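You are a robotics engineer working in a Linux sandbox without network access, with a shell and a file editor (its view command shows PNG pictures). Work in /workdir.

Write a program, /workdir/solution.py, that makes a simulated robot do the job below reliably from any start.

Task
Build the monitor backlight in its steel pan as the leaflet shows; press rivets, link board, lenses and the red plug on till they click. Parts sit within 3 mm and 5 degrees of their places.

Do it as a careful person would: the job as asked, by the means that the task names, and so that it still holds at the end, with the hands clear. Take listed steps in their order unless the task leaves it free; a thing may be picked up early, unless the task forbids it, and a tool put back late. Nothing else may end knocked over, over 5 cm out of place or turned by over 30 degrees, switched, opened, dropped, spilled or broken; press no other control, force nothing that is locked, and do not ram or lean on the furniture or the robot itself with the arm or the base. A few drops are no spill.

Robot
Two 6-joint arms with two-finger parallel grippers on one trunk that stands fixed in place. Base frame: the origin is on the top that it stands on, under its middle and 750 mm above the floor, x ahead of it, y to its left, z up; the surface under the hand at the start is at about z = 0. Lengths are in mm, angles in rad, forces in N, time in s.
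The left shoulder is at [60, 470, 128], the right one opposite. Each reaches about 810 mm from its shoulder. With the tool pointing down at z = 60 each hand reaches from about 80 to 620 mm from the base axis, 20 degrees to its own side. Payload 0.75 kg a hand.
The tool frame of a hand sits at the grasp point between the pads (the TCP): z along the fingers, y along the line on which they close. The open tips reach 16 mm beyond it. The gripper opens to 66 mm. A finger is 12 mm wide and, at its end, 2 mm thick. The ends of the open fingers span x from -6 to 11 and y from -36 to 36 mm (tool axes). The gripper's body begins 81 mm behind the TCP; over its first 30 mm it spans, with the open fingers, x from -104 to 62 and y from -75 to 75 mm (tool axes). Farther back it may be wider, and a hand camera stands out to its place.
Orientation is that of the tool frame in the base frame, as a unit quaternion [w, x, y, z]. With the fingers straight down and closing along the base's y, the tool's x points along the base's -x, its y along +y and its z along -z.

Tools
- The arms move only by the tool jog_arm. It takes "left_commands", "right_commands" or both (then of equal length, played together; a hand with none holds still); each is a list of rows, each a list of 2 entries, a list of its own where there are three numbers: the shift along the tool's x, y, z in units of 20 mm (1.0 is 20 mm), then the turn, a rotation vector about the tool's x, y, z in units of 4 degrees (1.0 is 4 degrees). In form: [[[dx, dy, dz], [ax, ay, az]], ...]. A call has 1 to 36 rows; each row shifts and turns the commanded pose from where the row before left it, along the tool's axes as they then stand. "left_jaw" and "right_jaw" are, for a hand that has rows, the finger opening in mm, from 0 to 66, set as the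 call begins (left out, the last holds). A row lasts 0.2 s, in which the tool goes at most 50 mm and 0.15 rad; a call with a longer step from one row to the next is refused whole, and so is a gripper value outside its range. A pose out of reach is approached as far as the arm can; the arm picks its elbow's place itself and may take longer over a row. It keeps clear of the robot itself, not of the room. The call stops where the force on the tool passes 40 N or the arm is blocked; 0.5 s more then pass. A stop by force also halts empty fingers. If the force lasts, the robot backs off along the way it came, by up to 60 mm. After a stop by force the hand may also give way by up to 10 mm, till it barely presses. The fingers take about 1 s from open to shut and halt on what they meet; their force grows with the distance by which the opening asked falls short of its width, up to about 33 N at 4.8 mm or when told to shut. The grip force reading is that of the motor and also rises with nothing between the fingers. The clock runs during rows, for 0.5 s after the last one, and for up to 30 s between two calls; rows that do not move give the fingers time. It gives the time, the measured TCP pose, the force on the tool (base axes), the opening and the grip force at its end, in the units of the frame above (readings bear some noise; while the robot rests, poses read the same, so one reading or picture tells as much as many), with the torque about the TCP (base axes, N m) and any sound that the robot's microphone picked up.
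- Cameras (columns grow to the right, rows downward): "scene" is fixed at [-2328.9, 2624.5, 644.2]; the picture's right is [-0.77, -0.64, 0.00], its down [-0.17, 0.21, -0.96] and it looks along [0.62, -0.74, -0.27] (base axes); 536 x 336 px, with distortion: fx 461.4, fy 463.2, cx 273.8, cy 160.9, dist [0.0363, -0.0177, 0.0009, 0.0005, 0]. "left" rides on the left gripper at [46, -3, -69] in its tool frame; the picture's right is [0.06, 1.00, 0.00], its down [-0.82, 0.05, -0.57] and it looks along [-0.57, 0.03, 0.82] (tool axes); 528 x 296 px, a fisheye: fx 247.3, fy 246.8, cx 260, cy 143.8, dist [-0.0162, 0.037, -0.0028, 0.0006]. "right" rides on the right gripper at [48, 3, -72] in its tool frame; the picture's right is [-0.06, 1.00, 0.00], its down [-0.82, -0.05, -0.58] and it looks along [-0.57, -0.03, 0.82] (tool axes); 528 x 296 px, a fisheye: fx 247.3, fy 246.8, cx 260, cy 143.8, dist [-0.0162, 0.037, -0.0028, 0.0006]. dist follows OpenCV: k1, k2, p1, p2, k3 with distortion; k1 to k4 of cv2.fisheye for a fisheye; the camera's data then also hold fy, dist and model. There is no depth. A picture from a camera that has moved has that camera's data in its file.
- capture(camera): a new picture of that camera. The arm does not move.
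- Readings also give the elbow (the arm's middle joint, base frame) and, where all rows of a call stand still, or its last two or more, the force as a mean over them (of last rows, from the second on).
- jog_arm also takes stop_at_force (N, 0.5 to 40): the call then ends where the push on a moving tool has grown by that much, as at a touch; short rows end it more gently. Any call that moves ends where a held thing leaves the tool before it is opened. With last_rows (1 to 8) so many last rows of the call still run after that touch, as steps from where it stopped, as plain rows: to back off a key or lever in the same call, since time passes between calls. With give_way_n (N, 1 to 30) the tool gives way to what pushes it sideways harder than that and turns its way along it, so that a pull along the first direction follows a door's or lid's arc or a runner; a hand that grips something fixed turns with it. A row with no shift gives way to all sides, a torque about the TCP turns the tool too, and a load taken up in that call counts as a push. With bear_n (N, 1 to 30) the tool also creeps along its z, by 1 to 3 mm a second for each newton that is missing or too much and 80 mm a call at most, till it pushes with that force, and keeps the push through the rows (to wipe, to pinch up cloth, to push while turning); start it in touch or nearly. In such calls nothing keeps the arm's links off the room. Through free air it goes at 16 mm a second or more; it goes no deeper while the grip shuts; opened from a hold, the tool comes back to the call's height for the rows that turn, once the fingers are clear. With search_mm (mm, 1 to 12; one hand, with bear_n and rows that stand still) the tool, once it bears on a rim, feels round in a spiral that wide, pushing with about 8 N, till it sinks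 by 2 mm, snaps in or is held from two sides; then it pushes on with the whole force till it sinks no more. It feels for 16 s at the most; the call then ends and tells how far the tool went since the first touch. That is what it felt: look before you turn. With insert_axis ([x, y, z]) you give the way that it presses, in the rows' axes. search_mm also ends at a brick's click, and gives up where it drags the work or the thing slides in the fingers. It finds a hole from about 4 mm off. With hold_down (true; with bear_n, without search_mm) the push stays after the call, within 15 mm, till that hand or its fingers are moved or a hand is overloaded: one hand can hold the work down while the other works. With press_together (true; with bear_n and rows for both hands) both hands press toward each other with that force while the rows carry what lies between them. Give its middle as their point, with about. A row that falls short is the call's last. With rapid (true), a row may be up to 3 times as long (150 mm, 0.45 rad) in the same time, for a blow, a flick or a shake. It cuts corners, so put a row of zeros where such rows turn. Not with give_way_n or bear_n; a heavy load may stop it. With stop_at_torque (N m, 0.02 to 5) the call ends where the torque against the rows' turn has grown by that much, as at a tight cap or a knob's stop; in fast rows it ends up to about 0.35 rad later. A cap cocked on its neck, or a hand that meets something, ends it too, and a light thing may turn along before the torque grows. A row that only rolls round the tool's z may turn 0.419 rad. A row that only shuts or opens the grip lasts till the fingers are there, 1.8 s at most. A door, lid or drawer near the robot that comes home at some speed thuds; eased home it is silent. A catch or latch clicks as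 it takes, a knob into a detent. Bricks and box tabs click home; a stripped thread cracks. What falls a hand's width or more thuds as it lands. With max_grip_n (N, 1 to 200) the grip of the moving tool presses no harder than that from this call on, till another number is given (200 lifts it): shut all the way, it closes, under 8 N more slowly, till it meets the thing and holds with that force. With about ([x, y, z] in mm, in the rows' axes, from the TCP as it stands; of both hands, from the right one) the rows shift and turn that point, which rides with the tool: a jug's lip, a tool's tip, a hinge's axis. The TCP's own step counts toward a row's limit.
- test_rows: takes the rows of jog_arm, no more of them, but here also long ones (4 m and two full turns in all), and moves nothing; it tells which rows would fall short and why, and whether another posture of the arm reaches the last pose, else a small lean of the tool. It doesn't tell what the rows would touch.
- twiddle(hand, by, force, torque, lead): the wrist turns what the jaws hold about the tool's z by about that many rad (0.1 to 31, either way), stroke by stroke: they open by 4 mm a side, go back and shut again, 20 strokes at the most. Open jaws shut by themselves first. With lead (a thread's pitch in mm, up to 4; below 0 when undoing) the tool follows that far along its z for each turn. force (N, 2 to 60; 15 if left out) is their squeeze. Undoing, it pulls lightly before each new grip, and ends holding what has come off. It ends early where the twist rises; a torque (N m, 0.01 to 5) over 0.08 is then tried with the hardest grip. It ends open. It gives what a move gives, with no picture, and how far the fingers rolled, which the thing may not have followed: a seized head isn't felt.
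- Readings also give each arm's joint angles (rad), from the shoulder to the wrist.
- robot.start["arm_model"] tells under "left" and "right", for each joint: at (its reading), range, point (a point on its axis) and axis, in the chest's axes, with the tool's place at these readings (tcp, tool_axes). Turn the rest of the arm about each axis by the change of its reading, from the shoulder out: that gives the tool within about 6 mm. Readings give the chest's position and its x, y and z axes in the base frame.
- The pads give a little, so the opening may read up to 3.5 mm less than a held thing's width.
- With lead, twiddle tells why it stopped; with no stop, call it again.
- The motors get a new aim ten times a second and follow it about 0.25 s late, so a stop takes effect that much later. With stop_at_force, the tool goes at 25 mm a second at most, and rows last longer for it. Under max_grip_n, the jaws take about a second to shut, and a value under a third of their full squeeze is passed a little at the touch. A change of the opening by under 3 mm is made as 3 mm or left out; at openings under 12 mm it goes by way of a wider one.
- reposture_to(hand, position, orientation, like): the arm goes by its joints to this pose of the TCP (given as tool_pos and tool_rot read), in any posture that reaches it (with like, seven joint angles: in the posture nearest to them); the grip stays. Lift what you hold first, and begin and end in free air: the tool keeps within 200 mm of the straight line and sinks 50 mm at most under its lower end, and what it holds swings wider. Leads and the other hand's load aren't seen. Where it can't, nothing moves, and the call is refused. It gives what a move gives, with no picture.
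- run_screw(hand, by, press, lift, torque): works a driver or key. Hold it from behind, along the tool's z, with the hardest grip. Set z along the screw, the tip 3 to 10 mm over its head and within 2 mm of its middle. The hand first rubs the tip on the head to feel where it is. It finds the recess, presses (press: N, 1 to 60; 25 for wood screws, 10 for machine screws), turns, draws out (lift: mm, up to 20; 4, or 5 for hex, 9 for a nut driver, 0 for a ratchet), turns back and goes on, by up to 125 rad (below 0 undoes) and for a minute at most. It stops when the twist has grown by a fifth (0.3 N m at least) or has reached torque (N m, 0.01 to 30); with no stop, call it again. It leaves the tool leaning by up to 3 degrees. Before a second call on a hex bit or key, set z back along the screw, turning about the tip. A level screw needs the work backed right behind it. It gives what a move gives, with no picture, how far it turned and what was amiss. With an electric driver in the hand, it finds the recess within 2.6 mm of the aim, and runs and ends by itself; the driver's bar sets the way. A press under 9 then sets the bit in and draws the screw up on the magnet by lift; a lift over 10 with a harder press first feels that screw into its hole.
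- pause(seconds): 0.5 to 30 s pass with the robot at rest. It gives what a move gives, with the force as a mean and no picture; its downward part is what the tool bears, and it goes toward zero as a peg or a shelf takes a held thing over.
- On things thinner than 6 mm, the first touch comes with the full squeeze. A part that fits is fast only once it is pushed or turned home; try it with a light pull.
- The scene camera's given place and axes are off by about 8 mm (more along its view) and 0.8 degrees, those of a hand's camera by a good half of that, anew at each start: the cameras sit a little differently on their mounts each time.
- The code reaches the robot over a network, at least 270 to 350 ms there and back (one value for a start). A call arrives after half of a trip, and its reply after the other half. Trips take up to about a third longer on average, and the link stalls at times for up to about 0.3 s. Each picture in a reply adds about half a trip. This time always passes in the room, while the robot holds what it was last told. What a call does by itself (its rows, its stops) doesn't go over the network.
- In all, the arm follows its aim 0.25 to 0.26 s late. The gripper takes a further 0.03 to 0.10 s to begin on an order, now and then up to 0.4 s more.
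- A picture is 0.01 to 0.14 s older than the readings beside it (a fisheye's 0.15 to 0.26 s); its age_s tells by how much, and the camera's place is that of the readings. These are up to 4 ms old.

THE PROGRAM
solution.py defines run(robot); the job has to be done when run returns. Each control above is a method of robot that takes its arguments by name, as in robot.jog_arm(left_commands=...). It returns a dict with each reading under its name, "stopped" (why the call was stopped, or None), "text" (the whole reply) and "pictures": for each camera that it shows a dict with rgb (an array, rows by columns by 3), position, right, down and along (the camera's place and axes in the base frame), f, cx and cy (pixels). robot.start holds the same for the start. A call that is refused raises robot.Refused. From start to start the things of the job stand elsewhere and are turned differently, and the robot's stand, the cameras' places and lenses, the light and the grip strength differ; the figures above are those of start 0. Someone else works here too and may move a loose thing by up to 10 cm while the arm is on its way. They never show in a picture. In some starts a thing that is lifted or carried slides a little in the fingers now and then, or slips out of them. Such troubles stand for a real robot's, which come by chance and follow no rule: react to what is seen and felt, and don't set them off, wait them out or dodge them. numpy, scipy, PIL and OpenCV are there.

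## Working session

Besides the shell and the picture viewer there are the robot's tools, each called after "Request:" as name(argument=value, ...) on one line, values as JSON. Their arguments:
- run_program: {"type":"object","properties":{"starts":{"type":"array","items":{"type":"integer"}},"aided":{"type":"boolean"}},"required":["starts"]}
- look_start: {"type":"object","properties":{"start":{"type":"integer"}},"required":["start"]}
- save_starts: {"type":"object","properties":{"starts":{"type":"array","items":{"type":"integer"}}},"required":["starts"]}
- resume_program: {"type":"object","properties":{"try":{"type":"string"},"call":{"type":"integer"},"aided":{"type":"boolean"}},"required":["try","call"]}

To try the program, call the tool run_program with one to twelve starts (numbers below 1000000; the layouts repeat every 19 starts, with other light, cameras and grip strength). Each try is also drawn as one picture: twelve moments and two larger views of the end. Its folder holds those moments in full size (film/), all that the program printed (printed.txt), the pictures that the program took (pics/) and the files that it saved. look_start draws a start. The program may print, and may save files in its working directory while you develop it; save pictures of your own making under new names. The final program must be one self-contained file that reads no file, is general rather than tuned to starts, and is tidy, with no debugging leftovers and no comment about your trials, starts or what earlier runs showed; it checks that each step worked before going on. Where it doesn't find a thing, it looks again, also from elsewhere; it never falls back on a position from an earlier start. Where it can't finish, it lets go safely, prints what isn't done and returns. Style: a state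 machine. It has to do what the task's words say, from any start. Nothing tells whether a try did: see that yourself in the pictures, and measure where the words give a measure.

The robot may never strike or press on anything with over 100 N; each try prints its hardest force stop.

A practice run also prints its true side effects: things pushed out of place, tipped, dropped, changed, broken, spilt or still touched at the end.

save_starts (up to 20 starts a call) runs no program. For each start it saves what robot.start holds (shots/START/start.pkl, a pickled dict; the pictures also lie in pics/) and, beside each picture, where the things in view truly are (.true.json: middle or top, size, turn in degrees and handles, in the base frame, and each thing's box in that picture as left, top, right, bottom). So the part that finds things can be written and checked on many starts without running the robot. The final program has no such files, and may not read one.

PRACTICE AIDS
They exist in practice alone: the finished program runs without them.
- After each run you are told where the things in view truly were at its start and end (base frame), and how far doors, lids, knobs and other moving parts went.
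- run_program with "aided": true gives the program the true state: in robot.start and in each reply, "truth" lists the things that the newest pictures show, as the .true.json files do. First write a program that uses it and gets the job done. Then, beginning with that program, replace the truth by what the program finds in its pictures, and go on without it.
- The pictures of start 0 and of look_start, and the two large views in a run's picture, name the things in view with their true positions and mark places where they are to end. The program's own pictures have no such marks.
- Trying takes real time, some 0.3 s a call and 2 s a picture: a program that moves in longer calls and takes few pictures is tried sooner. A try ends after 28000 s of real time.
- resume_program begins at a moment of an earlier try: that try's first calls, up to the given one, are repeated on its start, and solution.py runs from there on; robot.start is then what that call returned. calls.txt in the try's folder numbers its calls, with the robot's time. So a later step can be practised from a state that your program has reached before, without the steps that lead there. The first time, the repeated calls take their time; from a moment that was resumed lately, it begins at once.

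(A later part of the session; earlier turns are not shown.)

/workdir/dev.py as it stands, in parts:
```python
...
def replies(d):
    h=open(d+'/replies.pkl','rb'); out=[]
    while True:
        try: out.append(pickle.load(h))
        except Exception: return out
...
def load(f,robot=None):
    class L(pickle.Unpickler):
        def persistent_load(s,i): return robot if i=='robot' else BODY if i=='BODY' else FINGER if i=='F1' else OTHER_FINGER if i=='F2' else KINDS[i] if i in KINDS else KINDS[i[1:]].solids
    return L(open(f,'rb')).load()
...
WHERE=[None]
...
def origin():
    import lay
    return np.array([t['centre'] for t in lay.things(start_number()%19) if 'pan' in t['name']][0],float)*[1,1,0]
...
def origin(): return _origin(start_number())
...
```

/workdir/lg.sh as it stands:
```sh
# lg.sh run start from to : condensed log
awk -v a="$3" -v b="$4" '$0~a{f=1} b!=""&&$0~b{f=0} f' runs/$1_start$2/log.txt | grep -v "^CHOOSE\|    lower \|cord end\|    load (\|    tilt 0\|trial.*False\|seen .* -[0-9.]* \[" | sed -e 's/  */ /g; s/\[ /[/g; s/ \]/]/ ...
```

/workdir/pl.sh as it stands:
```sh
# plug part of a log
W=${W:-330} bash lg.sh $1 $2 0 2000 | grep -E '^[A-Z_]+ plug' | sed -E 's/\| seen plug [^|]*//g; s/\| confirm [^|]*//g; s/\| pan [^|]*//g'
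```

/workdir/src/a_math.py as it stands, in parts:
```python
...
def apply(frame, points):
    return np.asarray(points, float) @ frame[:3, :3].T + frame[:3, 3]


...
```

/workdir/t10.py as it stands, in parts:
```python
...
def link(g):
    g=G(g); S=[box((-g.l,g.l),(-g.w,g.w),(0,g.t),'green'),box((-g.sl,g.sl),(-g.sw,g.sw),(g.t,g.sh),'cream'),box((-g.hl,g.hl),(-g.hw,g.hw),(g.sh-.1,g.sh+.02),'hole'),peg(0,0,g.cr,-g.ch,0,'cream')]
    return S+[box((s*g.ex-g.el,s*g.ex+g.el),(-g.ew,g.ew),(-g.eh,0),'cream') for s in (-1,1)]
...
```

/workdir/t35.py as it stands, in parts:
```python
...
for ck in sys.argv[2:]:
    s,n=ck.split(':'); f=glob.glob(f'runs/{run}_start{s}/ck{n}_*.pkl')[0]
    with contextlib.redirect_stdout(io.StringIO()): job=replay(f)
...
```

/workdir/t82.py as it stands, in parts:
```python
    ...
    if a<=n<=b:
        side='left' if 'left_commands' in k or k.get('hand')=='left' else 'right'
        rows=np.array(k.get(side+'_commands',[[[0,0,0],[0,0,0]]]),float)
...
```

```bash
cd /workdir && W=420 bash pl.sh 033 144 | sed -E 's/\| bearer [^|]*//'; echo; W=420 bash pl.sh 033 145| sed -E 's/\| bearer [^|]*//'; echo;  W=420 bash pl.sh 033 131| sed -E 's/\| bearer [^|]*//'; cat t76.py
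```

```text
INSPECT plug n=144 | cord 1 49.2 3.33 | belief [54.7 138.7 13.3] tilt 90 truth [0.3 0.3 -0.3] 90
GRASP plug n=154 | plan left False 11.9 [0, 0] 30.8 [105. 128.95 12.5] | at [-0.45 -0.67 0.36] | grip 17.2 17.8
LAY plug n=167 | laid [-0.06 0.11 0.73]
INSPECT plug n=181 | cord 1 46.03 3.04 | belief [104.2 132.1 14.] tilt 67 truth [-0.2 -0.1 -0.] 68
GRASP plug n=189 | plan right True 6.53 [-47, 20] 26.8 [0.08 91.85 34.81] | at [0.76 -1.1 0.52] | grip 16.8 17.8
ALIGN plug n=204 | held 0 0.55 [0.18 -0.63 0.04 -0.11 7.85 -0.67] | belief [0.6 92.8 50.2] tilt 8 truth [0.4 -1.8 -6.2] 23
FIT plug n=209 | tap [0. 0.] [0.85 -0.77 9.74] [0.88 -0.5 8.55] | tap [0. 0.6] [-0.53 0.67 9.92] [-0.62 0.21 8.43] | tap [-0.2 -1.2] [-0.18 -1.47 10.74] [-0.73 -1.15 8.35] | tap [0.2 1.4] [-0.02 1.47 9.92] [0.23 1.28 8.32] | tap [0.2 0.] [-0.85 -0.26 8.94] [-0.56 0.87 8.34] | tap [0.2 -2.4] [-0.26 -4.42 8.85] [-0.02 -3.44 8.15]
PUSH plug n=271 | in? 0.8 82 [-0.26 -1.76 3.15 -9.65 -0.32 0.18]
ALIGN plug n=273 | held 0 0.86 [-0.27 -0.19 0. -0.3 1.76 -0.11] | belief [0.2 92.1 53.6] tilt 2 truth [0.8 -4.1 -4.6] 38
FIT plug n=279 | tap [0. 0.] [-0.12 -0.33 7.87] [-0.92 -0.36 7.88] | tap [0. 1.2] [-0.68 1.06 8.96] [-0.48 1.45 7.87] | tap [0.2 -1.6] [0.1 -1.63 9.68] [0.15 -1.79 7.7] | tap [0.6 0.6] [0.28 0.12 9.56] [0.64 1.03 7.87] | tap [0.2 2.6] [0.22 2.33 9.84] [0.45 3.11 9.56] | tap [-0.2 -2.8] [-0.02 -2.81 11.] [-0.18 -2.67 7.71] | tap [0.8 -0.6] [1.61 -0.39 9.98] [1.46 1.04 9.98] | tap [-0.8 -1.2] [-0.69 -0.86 12.37] [-0.78
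ALIGN plug n=335 | held 0 0.74 [0.9 -0.07 0.36 -0.32 -1.4 -0.06] | belief [-0.8 92.5 50.2] tilt 1 truth [0.8 -4.5 -6.2] 41
FIT plug n=340 | tap [0. 0.] [0.28 0.38 10.76] [0.63 1.03 9.77] | tap [0. -1.2] [-0.17 -0.57 13.87] [-0.43 -0.14 9.68] | tap [0. -2.] [0.05 -1.59 14.39] [-0.22 -1.73 9.79] | tap [-0.2 2.] [-0.08 2.17 9.73] [-0.22 2.19 9.85] | tap [0. -3.] [-0.18 -3.15 13.49] [-0.06 -1.91 9.5] | tap [-1. 1.] [-0.69 0.66 11.75] [-0.8 1.41 9.67] | tap [1.2 -0.6] [1.32 -0.14 13.76] [1.31 -0. 9.37] | tap [0.2 3.4] [0.44 3.02 11.42] [0.75 
ALIGN plug n=386 | held 0 0.76 [-0.34 0.05 -0.2 -0.63 3.66 0.25] | tilt 3 | belief [0.5 92. 53.8] tilt 4 truth [0.5 -5. -5.8] 44
FIT plug n=391 | tap [0. 0.] [0.44 -0.19 10.59] [0.17 0.23 9.9] | tap [0. -1.8] [-0.29 -2.06 10.28] [0.06 -0.86 9.59] | tap [0. 1.8] [-0.26 2.28 13.15] [-0.21 2.58 9.68] | tap [-0.8 0.8] [-0.94 1.45 12.55] [-1.33 1.63 9.77] | tap [0.8 1.4] [0.65 1.49 12.05] [0.88 1.99 9.78] | tap [0.4 -3.] [0.75 -2.87 12.7] [0.6 -2.01 9.51]
PUSH plug n=428 | push 16 [-0.55 -12.97 -7.55] | in? 0.69 90 [-0.51 -1.78 2.49 -8.6 0.27 -0.16]
ALIGN plug n=431 | belief [-0.7 76.3 27.8] tilt 1 truth [0.7 -4.3 -6.8] 43
LAY plug n=431 | laid [0.39 1.42 2.51]
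INSPECT plug n=445 | cord 1 44.71 0.98 | belief [106.8 136.7 14.3] tilt 91 truth [0.2 0.3 -0.3] 90
GRASP plug n=455 | plan left False 14.41 [11, 10] 26.8 [132.55 105.47 12.5] | at [-0.09 0.14 -0.5] | grip 16.8 17.8
LAY plug n=465 | laid [-0.9 0.04 1.25]
INSPECT plug n=476 | cord 1 26.3 12.63 | belief [132.2 107.2 14.1] tilt 67 truth [-0.2 -0.2 -0.1] 67
GRASP plug n=484 | plan left True 7.51 [-37, 30] 26.8 [0.05 91.74 34.82] | at [-1.16 -1.41 2.48] | at [-0.4 -1.18 4.] | at [-1.17 -1.45 1.64] | grip 20.3 17.8
INSPECT plug n=510 | cord 1 38.99 15.82 | belief [127.9 100.7 13.3] tilt 86 truth [0.1 0.3 -0.3] 87
GRASP plug n=518 | plan left False 18.69 [36, 40] 26.8 [82.55 149.47 12.5] | at [-3.11 -2.58 -0.04] | at [-1.94 -0.97 0.03] | at [-1.69 -0.76 -0.15] | grip 0.0 17.8
INSPECT plug n=538 | cord 1 40.02 14.73 | belief [135. 101.5 13.2] tilt 89 truth [0. 0.5 -0.2] 87
GRASP plug n=546 | plan left False 13.38 [-39, -40] 23.8 [107.55 105.47 12.5] | at [-0.3 -0.5 -0.09] | grip 16.8 17.8
LAY plug n=556 | laid [0.13 0.32 0.61]
INSPECT plug n=570 | cord 1 40.08 18.28 | belief [109.8 108.3 14.2] tilt 56 truth [0.2 -0.3 -0.2] 58
GRASP plug n=578 | plan right True 3.75 [36, -20] 23.8 [0.05 91.74 34.82] | at [-0.88 0.45 -1.12] | grip 16.8 17.8
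ALIGN plug n=591 | held 1 0.86 [0.91 0.11 1.6 -0.07 4.21 -0.43] | belief [0.1 90.9 46.7] tilt 4 truth [-0.1 0.1 0.3] 7
FIT plug n=596 | tap [0. 0.] [0.91 0.48 9.7] [1.35 0.49 6.69] | [call 605] {'heard': 'snap'} | trial [-0.39 -0.85 -0.7] True
PUSH plug n=605
CHECK plug n=608 | belief [-0. 92.2 37.7] tilt 0 truth [0. -0.2 0.3] 0
AUDIT plug n=608 | audit light bar 0.84 | audit light bar 0.57 | audit plug 1.0
FINISH plug n=614 |The backlight is built.

INSPECT plug n=178 | cord 1 48.43 0.79 | belief [139.7 -13.6 12.9] tilt 89 truth [-0.7 -0.4 0.1] 90
GRASP plug n=188 | plan left False 14.94 [11, 10] 30.8 [105. 79.05 12.5] | at [-0.27 0.3 -0.21] | grip 16.8 17.8
LAY plug n=201 | laid [1.09 -1.12 2.07]
INSPECT plug n=219 | cord 0 40.14 3.86 | belief [108.3 79.8 14.8] tilt 89 truth [-0.3 0.2 0.2] 90
GRASP plug n=227 | plan left True 5.74 [-49, 40] 26.8 [0.27 91.73 34.96] | at [0.04 0.54 0.33] | grip 17.0 17.8
ALIGN plug n=240 | held 0 0.8 [-1.56 0.6 -0.07 -0.19 -1.87 2.02] | belief [1.2 92. 49.2] tilt 2 truth [-0.2 1. -2.2] 3
FIT plug n=245 | tap [0. 0.] [-0.41 0.58 8.75] [-0.63 0.09 7.97] | tap [0.2 -1.] [0.18 -0.22 8.45] [-0.43 -0.08 7.5] | tap [0. -1.6] [0.19 -1.69 11.67] [0.12 -2. 5.89]
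PUSH plug n=268 | push 16 [0.25 -3.05 4.01] | push 23 [0.02 -3.49 3.29] | push 30 [0.64 -4.59 1.79] | in? 0.31 84 [0.26 -0.94 2.27 -4.65 0.26 -0.28] True
ALIGN plug n=273 | held 4 0.41 [0.57 -0.12 0.09 0.04 11.67 -0.11] | belief [0. 93.3 54.3] tilt 12 truth [-1. 0.7 1.7] 25
FIT plug n=278 | tap [0. 0.] [0.14 -0.03 8.42] [0.09 -0.36 4.41]
PUSH plug n=283 | push 16 [0.1 -0.34 4.32] | push 23 [0.01 -0.71 4.] | push 30 [0.21 -4.35 0.53] | in? 0.55 84 [-0.35 2.11 0.64 0.48 -0.08 1.21] True
ALIGN plug n=288 | held 4 0.67 [1.9 -0.32 0.43 0.22 11.58 -1.11] | belief [0.7 95. 52.7] tilt 11 truth [-0.7 -0. 4.3] 35
FIT plug n=293 | tap [0. 0.] [0.95 -0.44 9.77] [-0.13 -0.16 1.96]
PUSH plug n=300 | push 16 [-0.72 -0.3 1.65] | push 23 [-0.62 -0.5 1.35] | push 30 [-0.48 -1.2 0.42] | in? 0.65 80 [-0.48 -1.48 1.87 -0.83 0.56 0.5] True
CHECK plug n=308 | belief [0.1 91.8 37.9] tilt 0 truth [1.9 -4.8 4.1] 48
INSPECT plug n=309 | cord 0 41.02 4.07 | belief [2.6 80.9 41.3] tilt 54 truth [-0.6 6.1 0.7] 51
GRASP plug n=317 | plan left True 4.11 [-12, 40] 26.8 [0.05 91.79 34.96] | at [-0.45 -0.06 -0.46] | grip 16.8 17.8
ALIGN plug n=327 | held 0 0.74 [0.07 -0.5 -0.13 -0.04 3.49 -0.02] | belief [-0.1 94.2 50.4] tilt 4 truth [0.1 3.8 3.6] 104
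FIT plug n=332 | tap [0. 0.] [0.46 -0.1 10.36] [0.1 -0.83 3.06]
PUSH plug n=340 | push 16 [0.02 -0.95 1.14] | push 23 [-0.13 -0.92 0.75] | push 30 [-0.24 -0.89 -0.08] | in? 0.69 93 [1.01 -3.64 0.7 -15.18 -4.71 -2.29]
ALIGN plug n=345 | held 0 0.6 [-0.74 0.03 -0.32 -0.25 3.65 1.48] | belief [-0. 90.9 55.] tilt 3 truth [0. 4.1 4.] 99
FIT plug n=351 | tap [0. 0.] [0.23 0.29 10.56] [-0.65 -0.06 3.74]
PUSH plug n=359 | push 16 [-2.24 -1. -0.67] | push 23 [-2.21 -1.03 -0.68] | push 30 [-2.24 -0.97 -0.79] | in? 0.76 78 [0.2 1.46 3.36 10.87 -2.16 0.57]
ALIGN plug n=364 | held 0 0.6 [-0.08 0.08 -0.02 0.07 -0.79 -0.41] | belief [-0.6 91.2 51.3] tilt 1 truth [0.6 4.8 4.7] 94
FIT plug n=369 | tap [0. 0.] [0.05 0.76 10.62] [-0.58 -0.48 3.52]
PUSH plug n=373 | push 16 [-1.94 -0.44 -0.54] | push 23 [-1.94 -0.45 -0.65] | push 30 [-1.94 -0.45 -0.65] | in? 0.84 79 [-0.28 -0.62 7.08 -1.12 0.59 0.31]
ALIGN plug n=378 | held 0 0.66 [0.19 -0.07 0.1 0.02 -0.49 -0.24] | belief [-1. 91.4 53.9] tilt 1 truth [0. 4.6 4.1] 95
FIT plug n=384 | tap [0. 0.] [-0.38 0.73 10.45] [-0.85 0.6 2.84]
PUSH plug n=392 | push 16 [-1.78 -0.16 -0.78] | push 23 [-1.74 -0.19 -0.89] | push 30 [-1.88 -0.06 -1.08] | in? 0.85 81 [0.38 -0.4 6.64 -0.13 0.39 0.3]
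ALIGN plug n=397 | belief [-1.8 91.6 36.8] tilt 1 truth [0.8 4.4 4.2] 93
LAY plug n=397 | laid [-0.32 -0.9 0.18]
INSPECT plug n=408 | cord 0 41.92 4.22 | belief [6.3 83.5 40.5] tilt 90 truth [-0.3 0.5 -0.5] 90
GRASP plug n=416 | plan left False 10.37 [-20, 20] 32.5 [82.55 149.47 12.5] | at [-0.26 -0.36 -0.13] | grip 18.5 19.5
LAY plug n=426 | laid [0.72 -0.98 0.51]
INSPECT plug n=440 | cord 0 35.09 18.75 | belief [78.8 150.2 15.3] tilt 89 truth [-0.8 0.8 -0.3] 90
GRASP plug n=448 | plan left True 4.0 [29, -60] 30.8 [-0.09 91.63 34.98] | at [0.17 -0.15 0.11] | grip 16.8 17.8
ALIGN plug n=461 | held 0 0.82 [0.49 0.24 1.24 0.37 -4.02 -0.55] | belief [0.8 89.6 50.5] tilt 5 truth [-0.8 1.4 -0.5] 2
FIT plug n=467 | tap [0. 0.] [0.16 0.02 10.03] [-0.16 -0.92 5.92] | [call 473] {'heard': 'snap'} | trial [-0.67 2.29 -0.95] True
PUSH plug n=473
CHECK plug n=476 | belief [0. 91.7 37.9] tilt 0 truth [-1. 1.3 0.1] 3
AUDIT plug n=476 | audit light bar 0.81 | audit light bar 0.62 | audit plug 1.44
FINISH plug n=484 |The backlight is built.

INSPECT plug n=46 | cord 1 48.02 3.93 | belief [-1.8 53.4 16.5] tilt 90 truth [-0.2 -0.4 -0.5] 90
GRASP plug n=54 | plan left False 12.66 [0, 0] 30.8 [107.95 126. 12.5] | at [0.21 -0.37 0.6] | grip 16.7 17.8
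LAY plug n=64 | laid [-0.28 -0.5 0.85]
INSPECT plug n=75 | cord 1 42.37 3.94 | belief [104.9 125.8 13.5] tilt 85 truth [0.1 0.2 -0.5] 86
INSPECT plug n=209 | cord 0 44.57 4.18 | belief [105.2 125.8 13.3] tilt 85 truth [-0.2 0.2 -0.3] 86
GRASP plug n=218 | plan left True 3.94 [-45, 40] 30.8 [0.04 92.07 34.98] | at [-0.13 -0.06 -0.9] | grip 16.7 17.8
ALIGN plug n=231 | held 0 0.81 [0.21 -0.31 -1.01 -0.34 -10.57 -1.37] | tilt -3 | belief [-0.8 93.5 49.] tilt 10 truth [-0.2 1.5 -2.] 1
FIT plug n=237 | tap [0. 0.] [-0.72 0.74 9.08] [-1. 0.31 8.23] | tap [0.2 -0.6] [0.71 -1.47 11.56] [0.04 -0.89 7.87] | tap [0.4 0.6] [-0.08 -0.32 10.88] [-0.28 -0.69 7.7] | tap [0.2 1.2] [0.31 1.11 11.43] [0.26 0.94 7.93] | tap [0. 2.2] [-0.06 2.36 10.92] [-0.4 2.28 7.95] | tap [-0.2 -2.2] [-0.16 -1.95 10.61] [-0.26 -2.11 7.64] | tap [0.8 0.] [0.62 0.27 10.06] [0.54 0.29 7.66] | tap [0. -3.2] [-0.33 -2.48 9.69] [-0.9
PUSH plug n=299 | push 16 [-0.39 -3.54 5.58] | push 23 [-0.52 -3.87 4.52] | push 30 [-0.88 -4.96 2.53] | in? 0.67 88 [0.26 -0.3 1.47 -6.17 -3.25 -2.03] True
CHECK plug n=307 | belief [0.1 92.2 37.8] tilt 0 truth [0.9 -2.2 4.2] 15
INSPECT plug n=308 | cord 0 13.4 13.26 | belief [1.8 92.2 43.8] tilt 27 truth [7.2 24.8 -14.8] 109
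GRASP plug n=316 | plan left True 1.14 [7, -20] 30.8 [0.07 92.18 34.89] 
INSPECT plug n=322 | belief [9.4 117. 28.7] tilt 110 truth [-0.4 -0. 0.3] 109
INSPECT plug n=328 | cord 1 37.65 2.13 | belief [9.2 117.2 29.1] tilt 110 truth [-0.2 -0.2 -0.1] 109
GRASP plug n=336 | plan left False 11.54 [0, 20] 30.8 [80. 167.05 12.5] | at [-0.32 -0.42 -0.36] | grip 16.9 17.8
LAY plug n=346 | laid [0.43 0.18 1.95]
INSPECT plug n=361 | cord 1 23.9 13.19 | belief [81.9 168.5 13.3] tilt 89 truth [0.1 0.5 -0.3] 90
GRASP plug n=369 | plan left True 4.69 [-49, 40] 23.8 [0.07 92.18 34.89] | at [1.57 0.5 0.73] | at [1.22 1. 0.21] | grip 16.7 17.8
ALIGN plug n=387 | held 0 0.84 [-0.32 0.22 -0.21 -0.05 -2.74 0.6] | belief [0.5 92.8 49.8] tilt 2 truth [-0.5 0.2 0.2] 1
FIT plug n=393 | tap [0. 0.] [0.51 -0.31 10.23] [-0.15 -0.59 5.33]
PUSH plug n=398 | push 16 [-0.35 -0.76 3.06] | [call 400] {'heard': 'snap'} | push 23 [-0.35 -0.49 0.05] True
CHECK plug n=403 | belief [-0. 92.2 37.8] tilt 0 truth [0. -0.2 0.2] 1
AUDIT plug n=403 | audit light bar 0.9 | audit light bar 0.64 | audit plug 0.98
FINISH plug n=411 |The backlight is built.
from dev import *
import contextlib
ims=[]
for a in sys.argv[2:]:
    s,n=a.split(':'); f=glob.glob(f'runs/{sys.argv[1]}_start{s}/ck{n}_*.pkl')[0]
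    j0,_=load(f,None); h0=j0.arm.hold.copy()
    with contextlib.redirect_stdout(io.StringIO()): job=replay(f)
    p=job.seen[0]; arm=job.arm; k=job.part.kind; c=apply(arm.tip@arm.hold,k.core)
    ims+=[crop(p,c,44,4,gamma=.8),crop(p,c,44,4,gamma=.8,things=[(k.solids,arm.tip@h0)]),crop(p,c,44,4,gamma=.8,things=[(k.solids,arm.tip@arm.hold)])]
grid(ims,3)
```

```bash
cd /workdir && sed -i 's/^grid(ims,3)/grid([cv2.resize(i,None,fx=.8,fy=.8,interpolation=cv2.INTER_AREA) for i in ims],6)/' t76.py && python3 t76.py 033 133:226 144:204 145:240 145:327 131:231 136:406 131:387 145:461
```

```text
(no output)
```

View /workdir/v/a.png

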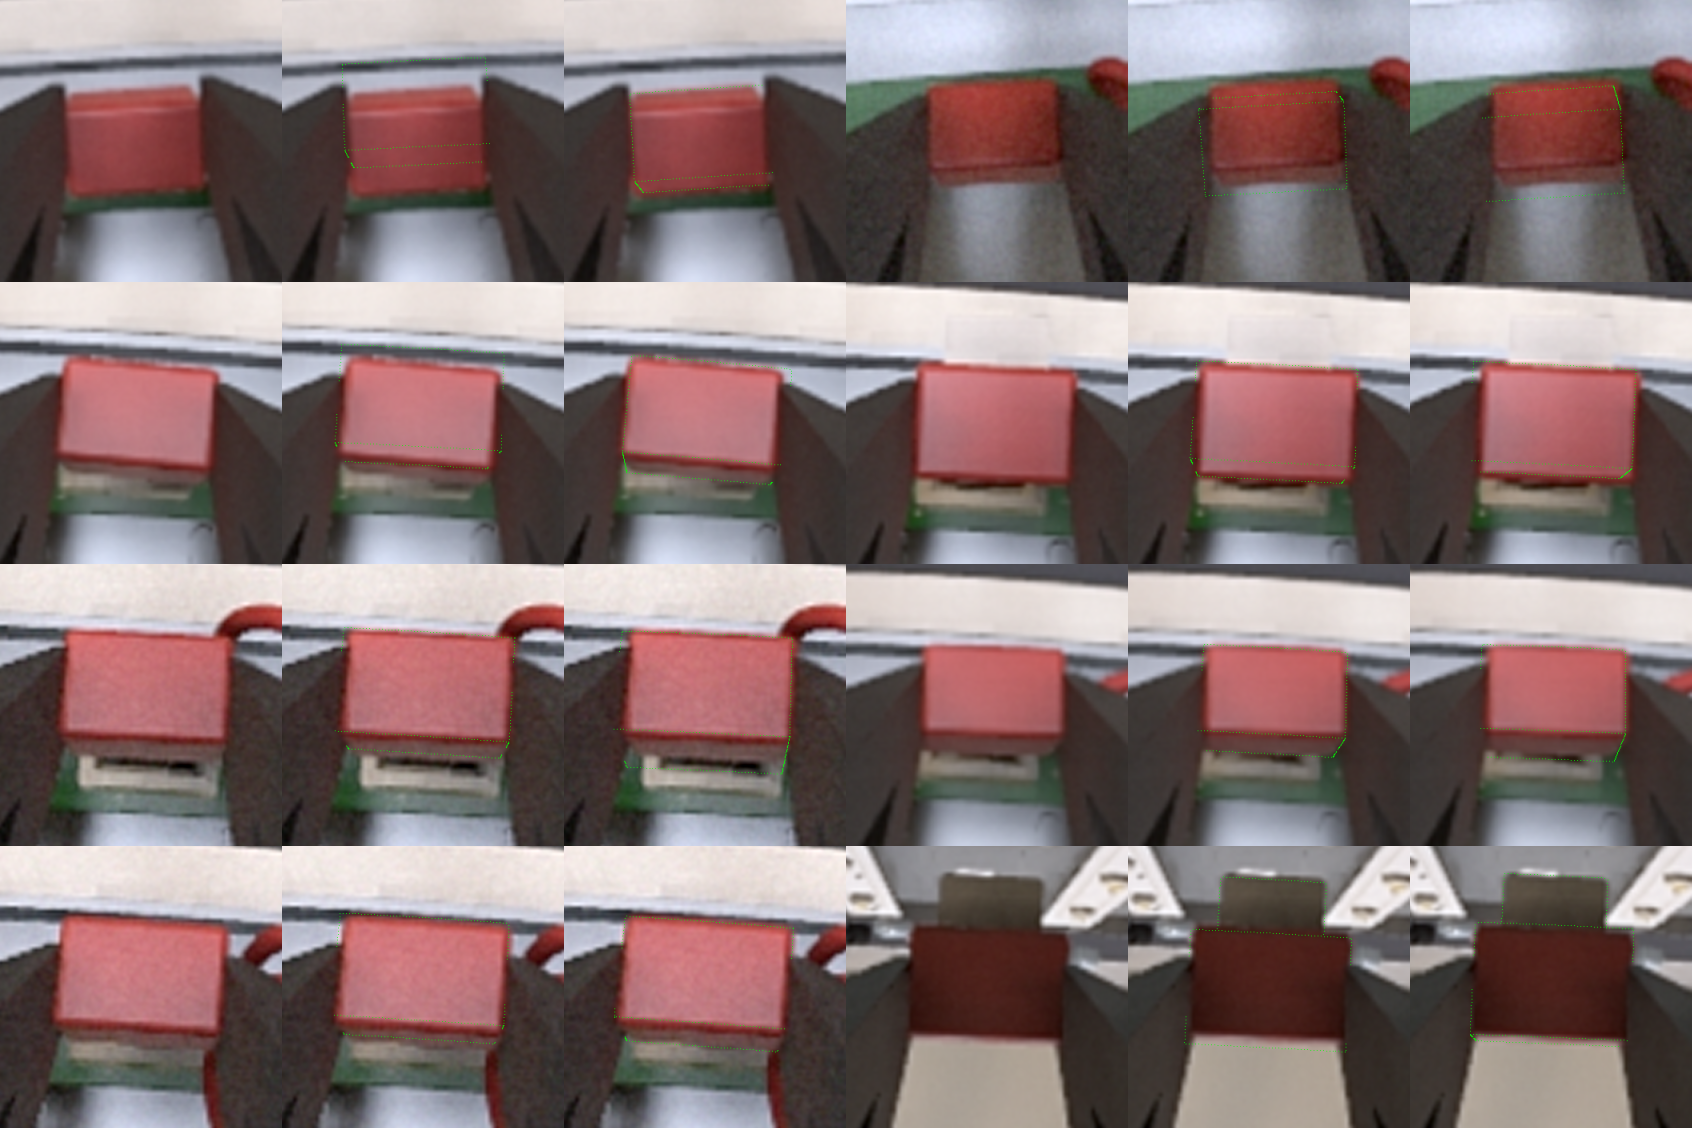

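```bash
cd /workdir && cat t82.py; cat > t99.py <<'EOF'
import sys
from dev import *
run,s,a,b=sys.argv[1],sys.argv[2],int(sys.argv[3]),int(sys.argv[4]); d=f'runs/{run}_start{s}'; WHERE[0]=d
f=min(glob.glob(d+'/ck*_*.pkl'),key=lambda f:abs(int(f.split('/ck')[1].split('_')[0])-b)); job,_=load(f); arm=job.arm
for n,name,k,r in replies(d):
    if a<=n<=b:
        job.cell.link.readings.update({x:v for x,v in r.items() if x.startswith(('left_','right_'))})
        T=[t for t in r.get('truth') or [] if 'plug' in t['name']]; tip=arm.tip
        print(n,name[:4],len(k.get(arm.side+'_commands',[])),list(r['pictures']),tip[:3,3].round(1),round(np.arccos(-tip[2,2])/DEG),arm.opening,T and (apply(inv(tip),np.array(T[0]['centre'])-origin()).round(1),T[0].get('tilt'),T[0].get('yaw')))
EOF
python3 t99.py 033 133 218 232; python3 t99.py 033 144 196 209
```

```text
from dev import *
d=f'/workdir/runs/{sys.argv[1]}_start{sys.argv[2]}'; a,b=int(sys.argv[3]),int(sys.argv[4])
for n,name,k,r in replies(d):
    if a<=n<=b:
        side='left' if 'left_commands' in k or k.get('hand')=='left' else 'right'
        rows=np.array(k.get(side+'_commands',[[[0,0,0],[0,0,0]]]),float)
        print(n,name,side,len(rows),'sum',(rows[:,0].sum(0)*20).round(1),k.get(side+'_jaw'),'pos',r.get(side+'_tool_pos'),'F',r.get(side+'_wrist_force'),'w',r.get(side+'_grip_width'),r.get('heard') or '')
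218 jog_ 4 [] [ 69.6 129.1  26.3] 50 24.1 (array([-3.5, -0.9, 23.4]), 81, 65.0)
219 jog_ 2 [] [ 70.6 121.7  26. ] 50 24.1 (array([-7.3,  3.1, 28.6]), 90, 95.0)
220 repo 0 [] [ 71.2 121.   26.4] 50 24.1 (array([-7.2,  4.1, 29.1]), 90, 94.0)
221 jog_ 6 [] [ 71.4 127.8  27.6] 50 24.1 (array([-2.8,  1.3, 24.5]), 82, 65.0)
222 jog_ 2 [] [ 70.8 122.   26. ] 50 24.1 (array([-7. ,  3.2, 28.3]), 89, 67.0)
223 repo 0 [] [ 70.8 121.1  25.8] 50 24.1 (array([-7.1,  3.2, 28.1]), 90, 95.0)
224 jog_ 6 [] [ 71.2 128.6  26.7] 50 24.1 (array([-2.3,  0.9, 24.2]), 83, 65.0)
225 jog_ 5 [] [ 76.7 141.5  14.1] 50 24.1 (array([-6.3, -1.3,  7.7]), 58, 59.0)
226 jog_ 3 [] [ 76.8 141.7  14.2] 50 16.7 (array([-6.4,  0.1,  7.9]), 64, 68.0)
227 jog_ 26 [] [-0.3 93.  66.7] 40 16.7 (array([-6.3, -0.7,  7.4]), 26, -88.0)
228 jog_ 2 [] [ 4.1 91.6 67.2] 41 16.7 (array([-6.3, -0.1,  8. ]), 26, -89.0)
229 repo 0 [] [ 5.3 91.2 67. ] 41 16.7 (array([-6.7, -0.2,  7.4]), 26, -89.0)
230 jog_ 2 [] [ 4.3 90.9 66.9] 41 16.7 (array([-6.4, -0.3,  7.6]), 26, -89.0)
231 jog_ 6 [] [ 1.2 92.2 57.1] 40 16.7 (array([-6.7, -0.2,  7.6]), 26, -89.0)
232 capt 0 ['right'] [ 1.2 92.2 57.1] 40 16.7 (array([-6.7, -0.2,  7.6]), 26, -89.0)
196 capt 0 ['right'] [ 1.2 94.3 50.8] 20 16.8 (array([ 23.1, 102.5,  47.9]), 68, 100.0)
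197 jog_ 1 [] [109.1 112.7  30.6] 47 26.9 (array([-1.2,  2.2, 25.9]), 68, 100.0)
198 repo 0 [] [109.3 113.   30.9] 48 26.9 (array([-0.8,  2.5, 25.8]), 68, 100.0)
199 jog_ 3 [] [105.2 117.7  24.1] 47 26.9 (array([-2.3, -1.1, 17.4]), 68, 100.0)
200 jog_ 2 [] [108.1 113.   23.9] 47 26.9 (array([-6. ,  1. , 20.9]), 71, 100.0)
201 repo 0 [] [108.7 112.1  24. ] 47 26.9 (array([-6.6,  1.4, 21.7]), 67, 100.0)
202 jog_ 5 [] [105.6 118.2  24.3] 47 26.9 (array([-1.9, -0.7, 17.2]), 67, 100.0)
203 jog_ 5 [] [105.2 130.2  12.4] 47 26.9 (array([-6. ,  1.1,  2.7]), 90, -175.0)
204 jog_ 3 [] [105.5 131.2  12.5] 47 16.8 (array([-5. ,  0.3,  4.7]), 90, -59.0)
205 jog_ 34 [] [ 1.  94.5 59.5] 20 16.8 (array([-5.6,  0. ,  4.9]), 23, -90.0)
206 jog_ 2 [] [ 7.  91.7 58.7] 20 16.8 (array([-5.8,  0. ,  5. ]), 23, -91.0)
207 repo 0 [] [ 7.3 91.5 58.9] 20 16.8 (array([-5.7, -0.3,  5.2]), 23, -91.0)
208 jog_ 7 [] [ 1.2 94.3 50.8] 20 16.8 (array([-5.4, -0.2,  5.2]), 23, -91.0)
209 capt 0 ['right'] [ 1.2 94.3 50.8] 20 16.8 (array([-5.4, -0.2,  5.2]), 23, -91.0)
```

```bash
cd /workdir && cat src/b_vision.py
```

```text
from a_math import *
# ---------------------------------------------------------------- seeing: solids, rays, edges

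# Typical colour of a lit surface (red, green, blue) and how much its brightness may vary.
PAINTS = {
    "any": (130, 120, 110, 0.9), "table": (180, 172, 168, 0.25), "board": (62, 61, 67, 0.2),
    "steel": (150, 154, 160, 0.3), "cream": (228, 215, 198, 0.2), "white": (238, 226, 214, 0.15),
    "brass": (190, 150, 75, 0.4), "yellow": (235, 190, 90, 0.2), "hole": (35, 33, 33, 0.7),
    "pink": (215, 148, 155, 0.25), "green": (52, 112, 50, 0.3), "red": (195, 52, 42, 0.25),
    "lens": (155, 168, 176, 0.25), "black": (30, 29, 28, 0.35), "finger": (32, 30, 27, 0.35),
    "line": (190, 188, 188, 0.3),
}
PAINT_NAMES = list(PAINTS)
TO_YUV = np.array([[0.33, 0.42, 0.25], [0.6, -0.6, 0.0], [0.3, 0.3, -0.6]])
PAINT_RGB = np.array([p[:3] for p in PAINTS.values()], float)
PAINT_YUV = PAINT_RGB @ TO_YUV.T
PAINT_SPREAD = np.array([p[3] for p in PAINTS.values()])


def is_red(rgb):
    return rgb[..., 1] + 12 < 0.52 * (rgb[..., 0] + 12)


class Solid:
    """A convex body. Faces that meet at a shallow angle count as one smooth surface."""

    def __init__(self, points, paint, tracked=True):
        self.points, self.paint = np.array(points, float), PAINT_NAMES.index(paint)
        hull = ConvexHull(self.points)
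        key = np.round(hull.equations * [300, 300, 300, 20] + 0.137).astype(int)
        _, first, plane_of = np.unique(key, axis=0, return_index=True, return_inverse=True)
        self.planes, plane_of = hull.equations[first], plane_of.ravel()
        self.edges = np.array([[*np.delete(tri, k), plane_of[i], plane_of[j]]
                               for i, tri in enumerate(hull.simplices)
                               for k, j in enumerate(hull.neighbors[i])
                               if i < j and plane_of[i] != plane_of[j]])
        a, b = self.edges[:, 2], self.edges[:, 3]
        self.sharp = np.sum(self.planes[a, :3] * self.planes[b, :3], 1) < 0.8
        links = coo_matrix((np.ones((~self.sharp).sum()), (a[~self.sharp], b[~self.sharp])),
                           shape=(len(first),) * 2)
        self.surface = connected_components(links, directed=False)[1]
        self.centre = (self.points.min(0) + self.points.max(0)) / 2
        self.radius = np.linalg.norm(self.points - self.centre, axis=1).max()
        self.bulk, self.tracked = 0.62 * hull.volume ** (1 / 3), tracked        # the radius of a ball as large

    def distance(self, points):
        """About how far outside of it the points are."""
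        return (points @ self.planes[:, :3].T + self.planes[:, 3]).max(-1)


def box(xs, ys, zs, paint, tracked=True):
    return Solid([(x, y, z) for x in xs for y in ys for z in zs], paint, tracked)


def lathe(x, y, outline, paint, tracked=True, sides=20):
    """An upright body of revolution; outline lists (radius, height)."""
    turn = (np.arange(sides) + 0.5) * 2 * np.pi / sides
    grow = 1 + (np.pi / sides) ** 2 / 3
    return Solid([(x + grow * r * np.cos(t), y + grow * r * np.sin(t), z) for r, z in outline for t in turn],
                 paint, tracked)


def peg(x, y, radius, low, high, paint, tracked=True):
    return lathe(x, y, [(radius, low), (radius, high)], paint, tracked)


class Picture:
    """A fisheye picture; frame is the camera's pose in the frame that things are given in."""

    def __init__(self, data):
        self.focal = np.array([data["f"], data.get("fy", data["f"])], float)
        self.centre = np.array([data["cx"], data["cy"]], float)
        self.dist = np.array(data["dist"], float)[:4]
        self.rgb = np.array(data["rgb"], np.float32)
        self.yuv = self.rgb @ TO_YUV.T.astype(np.float32)
        self.size = np.array(self.rgb.shape[1::-1])
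        self.frame = np.eye(4)
        self.own = []           # (solids, pose in the camera) of the fingers and what they hold
        self.hiding = []        # (solids, pose) of the other hand
        self.blur = 1.0

    def tint(self, factors):
        self.rgb = self.rgb * np.float32(factors)
        self.yuv = self.rgb @ TO_YUV.T.astype(np.float32)

    def without_cord(self):
        """A copy in which all that is red is filled in from its surroundings."""
        clear, red = copy.copy(self), cv2.dilate(np.uint8(is_red(self.rgb)), np.ones((5, 5)))
        filled = cv2.inpaint(np.uint8(np.clip(self.rgb, 0, 255)), red, 2, cv2.INPAINT_NS)
        clear.rgb = np.where(red[..., None], filled, self.rgb)
        clear.tint(1)
        return clear

    def bend(self, angle):
        t, k = angle * angle, self.dist
        return angle * (1 + t * (k[0] + t * (k[1] + t * (k[2] + t * k[3]))))

    def project(self, points):
        local = apply(inv(self.frame), points)
        off = np.hypot(local[..., 0], local[..., 1]) + 1e-9
        angle = np.minimum(np.arctan2(off, local[..., 2]), 1.6)
        return local[..., :2] * (self.bend(angle) / off)[..., None] * self.focal + self.centre

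    def flow(self, points, pivot):
        """How the points' pixels move with each part of a twist in the frame pivot."""
        local, steps = apply(inv(pivot), points), np.repeat([0.05, 5e-4], 3)
        moved = self.project(np.array([apply(pivot @ exp6(twist), local) for twist in np.r_[np.diag(steps), [[0] * 6]]]))
        return np.moveaxis(moved[:6] - moved[6], 0, -1) / steps

    def rays(self, pixels):
        flat = (np.asarray(pixels, float) - self.centre) / self.focal
        off = np.hypot(flat[..., 0], flat[..., 1]) + 1e-9
        table = np.linspace(0, 1.6, 400)
        angle = np.interp(off, self.bend(table), table)
        local = np.concatenate([flat * (np.sin(angle) / off)[..., None], np.cos(angle)[..., None]], -1)
        return local @ self.frame[:3, :3].T

    def on_level(self, pixels, height):
        """Where these pixels' rays meet a level plane."""
        rays, eye = self.rays(pixels), self.frame[:3, 3]
        return eye + rays * ((height - eye[2]) / np.minimum(rays[..., 2], -1e-3))[..., None]

    def inside(self, pixels, margin=2.0):
        return (np.all((pixels > margin) & (pixels < self.size - 1 - margin), -1)
                & (np.linalg.norm(pixels - self.centre, axis=-1) < 1.08 * self.focal[0] - margin))

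    def sample(self, pixels, image=None):
        pixels = np.asarray(pixels, np.float32)
        return cv2.remap(self.yuv if image is None else image, pixels[..., 0], pixels[..., 1],
                         cv2.INTER_LINEAR, borderMode=cv2.BORDER_REPLICATE)

    def grid(self, step):
        """Evenly spread pixels, rows by columns."""
        return np.stack(np.meshgrid(*(np.arange(step // 2, n, step) for n in self.size)), -1).astype(float)

    def balance(self, things):
        """Takes out the camera's brightness and colour cast, by the board and the table."""
        pixels = self.grid(9).reshape(-1, 2)
        pixels = pixels[self.inside(pixels)]
        near, _, paint, normal = cast(self.frame[:3, 3], self.rays(pixels), things + self.riders())
        seen, ratios = self.sample(pixels[None], self.rgb)[0], []
        for name, share in (("board", 1), ("table", 3)):
            mine = (paint == PAINT_NAMES.index(name)) & (normal[:, 2] > 0.9) & (near > 1 / 450)
            ratios.append((np.array(PAINTS[name][:3]) / (seen[mine] + 1))[::share])
        ratios = np.vstack(ratios)
        if len(ratios) < 30:
            return None
        level = ratios.mean(1, keepdims=True)
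        factors = np.median(ratios / level, 0) * np.median(level)
        self.tint(factors)
        return factors

    def riders(self):
        return [(solids, self.frame @ place) for solids, place in self.own] + self.hiding


def cast(eye, rays, things):
    """For each ray the nearest surface: 1/distance, a number for the surface, its paint, its normal."""
    rays = np.ascontiguousarray(rays, np.float32)
    near = np.zeros(len(rays), np.float32)
    label, paint, normal = np.zeros(len(rays), int), np.zeros(len(rays), int), np.tile(EZ, (len(rays), 1))
    for number, (solids, place) in enumerate(things):
        origin = apply(inv(place), eye)
        local = (place[:3, :3].T.astype(np.float32) @ rays.T)
        for count, solid in enumerate(solids):
            to = solid.centre - origin
            reach = to @ to - solid.radius ** 2
            some = (np.flatnonzero(to.astype(np.float32) @ local > np.sqrt(reach)) if reach > 0
                    else np.arange(len(rays)))
            height = solid.planes[:, :3] @ origin + solid.planes[:, 3]
            front = height > 0
            if not len(some) or not front.any():
                continue
            slopes = (-solid.planes[:, :3] / np.where(np.abs(height) < 1e-6, -1e-6, height)[:, None])
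            part = local[:, some]
            entries = slopes[front].astype(np.float32) @ part
            entry = entries.min(0)
            hit = (entry > near[some]) & (entry >= (slopes[~front].astype(np.float32) @ part).max(0))
            plane = np.flatnonzero(front)[entries[:, hit].argmin(0)]
            some = some[hit]
            near[some], paint[some] = entry[hit], solid.paint
            label[some] = (number + 1) * 100000 + count * 100 + solid.surface[plane] % 100
            normal[some] = solid.planes[plane, :3] @ place[:3, :3].T
    return near, label, paint, normal


def edge_points(picture, things, spacing):
    """Points along the sharp edges and outlines of the things, with the edges' directions."""
    eye, found = picture.frame[:3, 3], []
    for number, (solids, place) in enumerate(things):
        origin = apply(inv(place), eye)
        for count, solid in enumerate(solids):
            if solid.tracked:
                front = solid.planes[:, :3] @ origin + solid.planes[:, 3] > 0
                a, b = front[solid.edges[:, 2]], front[solid.edges[:, 3]]
                ends = solid.edges[(a != b) | (a & solid.sharp), :2]
                found.append(np.c_[apply(place, solid.points[ends]).reshape(-1, 6), ends,
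                                   np.full((len(ends), 2), (number, count))])
    found = np.vstack(found)
    start, step = found[:, :3], found[:, 3:6] - found[:, :3]
    length = np.linalg.norm(step, axis=1)
    foot = np.clip(np.sum((eye - start) * step, 1) / length ** 2, 0, 1)
    share = length * picture.focal[0] / np.linalg.norm(start + foot[:, None] * step - eye, axis=1) / spacing
    share = np.minimum(share, 70)
    total = np.r_[0, np.cumsum(share)]
    marks = np.arange(0.5, total[-1])
    edge = np.searchsorted(total, marks) - 1
    along = (marks - total[edge]) / share[edge]
    return start[edge] + along[:, None] * step[edge], unit(step[edge]), np.c_[found[edge, 6:], along]


class Profiles:
    """Short lines across the expected edges, each with how well the picture fits at every shift."""
    HALF, FINE, RUNS = 4, 3, 6

    def __init__(self, picture, moving, fixed, reach, spacing, most, coarse=1):
        eye, things = picture.frame[:3, 3], list(moving) + list(fixed) + picture.riders()
        points, directions, source = edge_points(picture, moving, spacing)
        pixels = picture.project(points)
        tangent = picture.project(points + 0.2 * directions) - pixels
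        distance = np.linalg.norm(points - eye, axis=1)
        keep = np.flatnonzero(picture.inside(pixels, self.HALF * coarse)
                              & (np.linalg.norm(tangent, axis=1) * distance > 0.04 * picture.focal[0]))
        near = cast(eye, unit(points[keep] - eye), things)[0]
        keep = keep[near * (distance[keep] - 0.6) < 1]
        keep = keep[np.linspace(0, len(keep) - 1, min(most, len(keep))).astype(int)]
        self.picture, self.points, self.pixels, self.source = picture, points[keep], pixels[keep], source[keep]
        tangent = unit(tangent[keep])
        self.normals = tangent[:, ::-1] * [1, -1]
        self.shifts = np.arange(-2 * reach, 2 * reach + 1) * 0.5 * coarse
        self.cost = np.zeros((0, len(self.shifts)))
        if len(keep):
            self.compare(things, tangent, reach, coarse)

    def compare(self, things, tangent, reach, coarse):
        picture, count, half = self.picture, len(self.points), self.HALF
        fine = (np.arange(-(half + 2) * self.FINE, (half + 2) * self.FINE) + 0.5) / self.FINE
        lines = self.pixels[:, None] + coarse * fine[:, None] * self.normals[:, None]
        _, label, paint, normal = cast(picture.frame[:3, 3], picture.rays(lines).reshape(-1, 3), things)
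        label, paint, up = (v.reshape(count, -1) for v in (label, paint, normal[:, 2]))
        run = np.c_[np.zeros(count, int), np.cumsum(label[:, 1:] != label[:, :-1], 1)]
        member = np.minimum(run, self.RUNS - 1)[..., None] == np.arange(self.RUNS)
        blur = picture.blur if coarse == 1 else np.hypot(picture.blur / coarse, 0.6)
        kernel = np.exp(-0.5 * ((np.arange(-half, half + 1)[:, None] - fine) / blur) ** 2)
        mix = (kernel / kernel.sum(1, keepdims=True)) @ member
        rows, first = np.arange(count)[:, None], member.argmax(1)
        paint, side = paint[rows, first], np.clip(1 - up[rows, first], 0, 1) * (paint[rows, first] > 0)
        colour = PAINT_YUV[paint] * (1 - 0.4 * side)[..., None]
        spread = PAINT_SPREAD[paint] + 0.25 * side
        image = picture.yuv if coarse == 1 else cv2.GaussianBlur(picture.yuv, (0, 0), 0.6 * coarse)
        steps = np.arange(-2 * (half + reach), 2 * (half + reach) + 1) * 0.5 * coarse
        lines = self.pixels[:, None] + steps[:, None] * self.normals[:, None]
        seen = sum(picture.sample(lines + k * coarse * tangent[:, None], image) for k in (-1, 0, 1)) / 3
        window = np.arange(len(self.shifts)) + 2 * np.arange(2 * half + 1)[:, None]
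        level = np.maximum(seen[:, window[:, 2 * reach], 0].mean(1), 20)
        slope = np.linspace(-1, 1, 2 * half + 1)
        misfit = 0
        for channel in range(3):
            mean = (mix @ colour[..., channel, None])
            own = spread * np.abs(colour[..., channel]) + (4 + 0.07 * colour[..., 0] if channel else 3)
            tint = (mix @ colour[..., 0, None]) * (0.1 if channel else 0)
            noise = (1.2 + 0.012 * level)[:, None, None] ** 2
            cover = ((mix * own[:, None] ** 2) @ mix.transpose(0, 2, 1) + 0.1 * mean * mean.transpose(0, 2, 1)
                     + tint * tint.transpose(0, 2, 1) + noise * (np.eye(len(slope)) + np.outer(slope, slope)))
            miss = seen[:, window, channel] - mean
            misfit = misfit + np.sum(miss * np.linalg.solve(cover, miss), 1)
        self.misfit = misfit
        self.cost = 5.0 * np.log1p(misfit / 12)
        self.cost -= self.cost.min(1, keepdims=True)

    def measure(self, expected, leeway):
        """Each line's edge position near the expected one, and how much it is to be trusted."""
        shifts, rows = self.shifts, np.arange(len(self.cost))
        pull = self.cost + 0.5 * ((shifts - expected[:, None]) / leeway) ** 2
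        best = np.clip(pull.argmin(1), 1, len(shifts) - 2)
        for _ in range(2):
            best = np.clip(best + np.stack([self.cost[rows, best + k] for k in (-1, 0, 1)]).argmin(0) - 1,
                           1, len(shifts) - 2)
        a, b, c = (self.misfit[rows, best + k] for k in (-1, 0, 1))
        step, bend = shifts[1] - shifts[0], np.maximum(a - 2 * b + c, 1e-6)
        found = shifts[best] + step * np.clip(0.5 * (a - c) / bend, -1, 1)
        variance = step ** 2 * ((12 + b) / (5 * bend) + 0.2)
        weight = 1 / variance / (1 + (found - expected) ** 2 / (leeway ** 2 + variance)) ** 2
        return found, weight * (b <= np.minimum(a, c)) / (1 + 0.3 * self.cost[rows, best] + (b / 120) ** 2)


class Patch:
    """A picture around a point, to be compared pixel by pixel with how a part would look there."""
    # The light: on the background, its slopes and the part's shadow; on the part, by its normal; gloss; a tint.
    USUAL = np.array([1.1, 0, 0, -0.9, 0.35, -0.2, 0.13, 0.65, 25, 15, 0, 0, 0])
    WEIGHTS = np.diag(40 / np.array([0.1, 0.1, 0.1, 0.3, 0.12, 0.12, 0.1, 0.2, 10, 10, 0.05, 0.05, 0.05]) ** 2)
    SUN = unit((-0.3, 0.2, 1))

    def __init__(self, picture, middle, radius, things, fine):
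        self.eye, self.fine = picture.frame[:3, 3], fine
        half = radius * picture.focal[0] / norm(middle - self.eye)
        step = max(half / (24 if fine else 15), 1)
        offsets = np.stack(np.meshgrid(*[np.arange(-int(half / step), int(half / step) + 1) * step] * 2), -1)
        pixels, self.size = picture.project(middle).round() + offsets, len(offsets)
        self.rays, across = picture.rays(pixels).reshape(-1, 3), offsets.reshape(-1, 2) / half
        self.near, label, paint, normal = cast(self.eye, self.rays, things + picture.riders())
        self.points = self.eye + self.rays / np.maximum(self.near, 1e-3)[:, None]
        self.blur = np.hypot(picture.blur / step, 0.45)
        seen = picture.sample(pixels, cv2.GaussianBlur(picture.rgb, (0, 0), 0.45 * step))
        self.used = np.flatnonzero(picture.inside(pixels).ravel() & (np.linalg.norm(across, axis=1) < 1))
        behind = PAINT_RGB[paint] * (0.45 + 0.55 * np.clip(normal[:, 2:], 0, 1))
        for number in np.unique(label):
            mine = label == number
            behind[mine] = np.median(np.r_[seen.reshape(-1, 3)[mine], np.tile(behind[mine].mean(0), (20, 1))], 0)
        self.behind = np.float32(behind[..., None] * np.c_[np.ones(len(across)), across][:, None])
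        level = seen.mean(-1)
        self.noise = (1.5 + 0.015 * level + 0.2 * np.hypot(*np.gradient(level))).reshape(-1, 1)[self.used]
        self.seen = self.detail(seen).reshape(-1, 3)[self.used] / self.noise
        self.empty = self.misfit([], np.eye(4))

    def detail(self, image):
        """A fine patch plays down smooth shading, which is never quite as expected."""
        return image - np.float32(0.8) * cv2.GaussianBlur(image, (9, 9), 2.0) if self.fine else image

    def misfit(self, solids, place):
        """How badly the picture is explained with the part in this place, when the light is chosen well."""
        near, _, paint, normal = cast(self.eye, self.rays, [(solids, place)])
        mine, shadow = near > self.near, np.zeros(len(near))
        for solid in solids:
            to = apply(place, solid.centre) - self.points
            span = np.maximum(np.sum(to * to, 1), solid.bulk ** 2)
            shadow += solid.bulk ** 2 * np.maximum(to @ self.SUN, 0) ** 2 / span ** 2
        terms = np.zeros((len(near), 3, len(self.USUAL)), np.float32)
        terms[..., :3], terms[..., 3] = self.behind, self.behind[..., 0] * np.minimum(shadow, 1)[:, None]
        colour, normal, rays = PAINT_RGB[paint[mine], :, None], normal[mine], self.rays[mine]
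        facing, up = -np.sum(normal * rays, 1), np.maximum(normal[:, 2:], 0)
        gloss = np.c_[(1 - facing) ** 2, np.maximum(rays[:, 2] + 2 * facing * normal[:, 2], 0) ** 10]
        terms[mine] = np.concatenate([0 * terms[mine, :, :4], colour * np.c_[up ** 0, normal * up][:, None],
                                      colour ** 0 * gloss[:, None], colour * np.eye(3)], -1)
        terms = self.detail(cv2.GaussianBlur(terms.reshape(self.size, self.size, -1), (5, 5), self.blur)).reshape(terms.shape)
        terms, light = (terms[self.used] / self.noise[..., None]).reshape(-1, len(self.USUAL)), self.USUAL
        for leeway in (40, 8):
            miss = self.seen.ravel() - terms @ np.float32(light)
            rows = terms.T * np.repeat(1 / (1 + np.sum(miss.reshape(-1, 3) ** 2, 1) / leeway), 3)
            light = light + np.linalg.solve(rows @ terms + self.WEIGHTS,
                                            rows @ miss + self.WEIGHTS @ (self.USUAL - light))
        miss, odd = self.seen - (terms @ np.float32(light)).reshape(-1, 3), light - self.USUAL
        return np.sum(np.log1p(np.sum(miss ** 2, 1) / 4)) + odd @ self.WEIGHTS @ odd / 4

    def gain(self, solids, place):
        """How much better the picture is explained with the part than without."""
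        return 3 * (self.empty - self.misfit(solids, place)) / (0.75 * self.size ** 2)


class Fit:
    """Moves things rigidly till their edges lie on those in the pictures.

    The motion is a twist in the frame pivot; sigma says how far each part of it may be expected to go.
    Results: motion (to be applied from the left), spread (of the twist) and support (0 to 1).
    """

    def __init__(self, pictures, moving, fixed, pivot, sigma, stages, spacing=3.0, most=500):
        twist, prior = np.zeros(6), np.diag(1 / np.array(sigma, float) ** 2)
        self.support, self.count, information = 0.0, 0, prior
        for coarse, reach in stages:
            motion = pivot @ exp6(twist) @ inv(pivot)
            placed = [(solids, motion @ place) for solids, place in moving]
            self.lines = [Profiles(p, placed, fixed, reach, spacing * coarse, most, coarse) for p in pictures]
            self.lines = [lines for lines in self.lines if len(lines.points)]
            if not self.lines:
                break
            slopes = [np.sum(lines.picture.flow(lines.points, pivot @ exp6(twist)) * lines.normals[..., None], 1)
                      for lines in self.lines]
            joined, change = np.vstack(slopes), np.zeros(6)
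            for leeway in np.geomspace(0.6 * reach, 0.45, 3 + reach) * coarse:
                found, weight = np.hstack([lines.measure(s @ change, leeway) for lines, s in zip(self.lines, slopes)])
                weight = weight / (1 + len(weight) / 100)
                information = joined.T @ (joined * weight[:, None]) + prior
                change = np.linalg.solve(information, joined.T @ (weight * found) - prior @ twist)
            twist = twist + change
            self.found, self.weight, self.miss = found, weight, found - joined @ change
            self.count = len(found)
            self.support = float(np.mean((np.abs(self.miss) < 0.8 * coarse)
                                         & (weight * (1 + len(weight) / 100) * coarse ** 2 > 0.8)))
        self.twist, self.motion = twist, pivot @ exp6(twist) @ inv(pivot)
        self.cover = np.linalg.inv(information)
        self.spread = np.sqrt(np.diag(self.cover))
```

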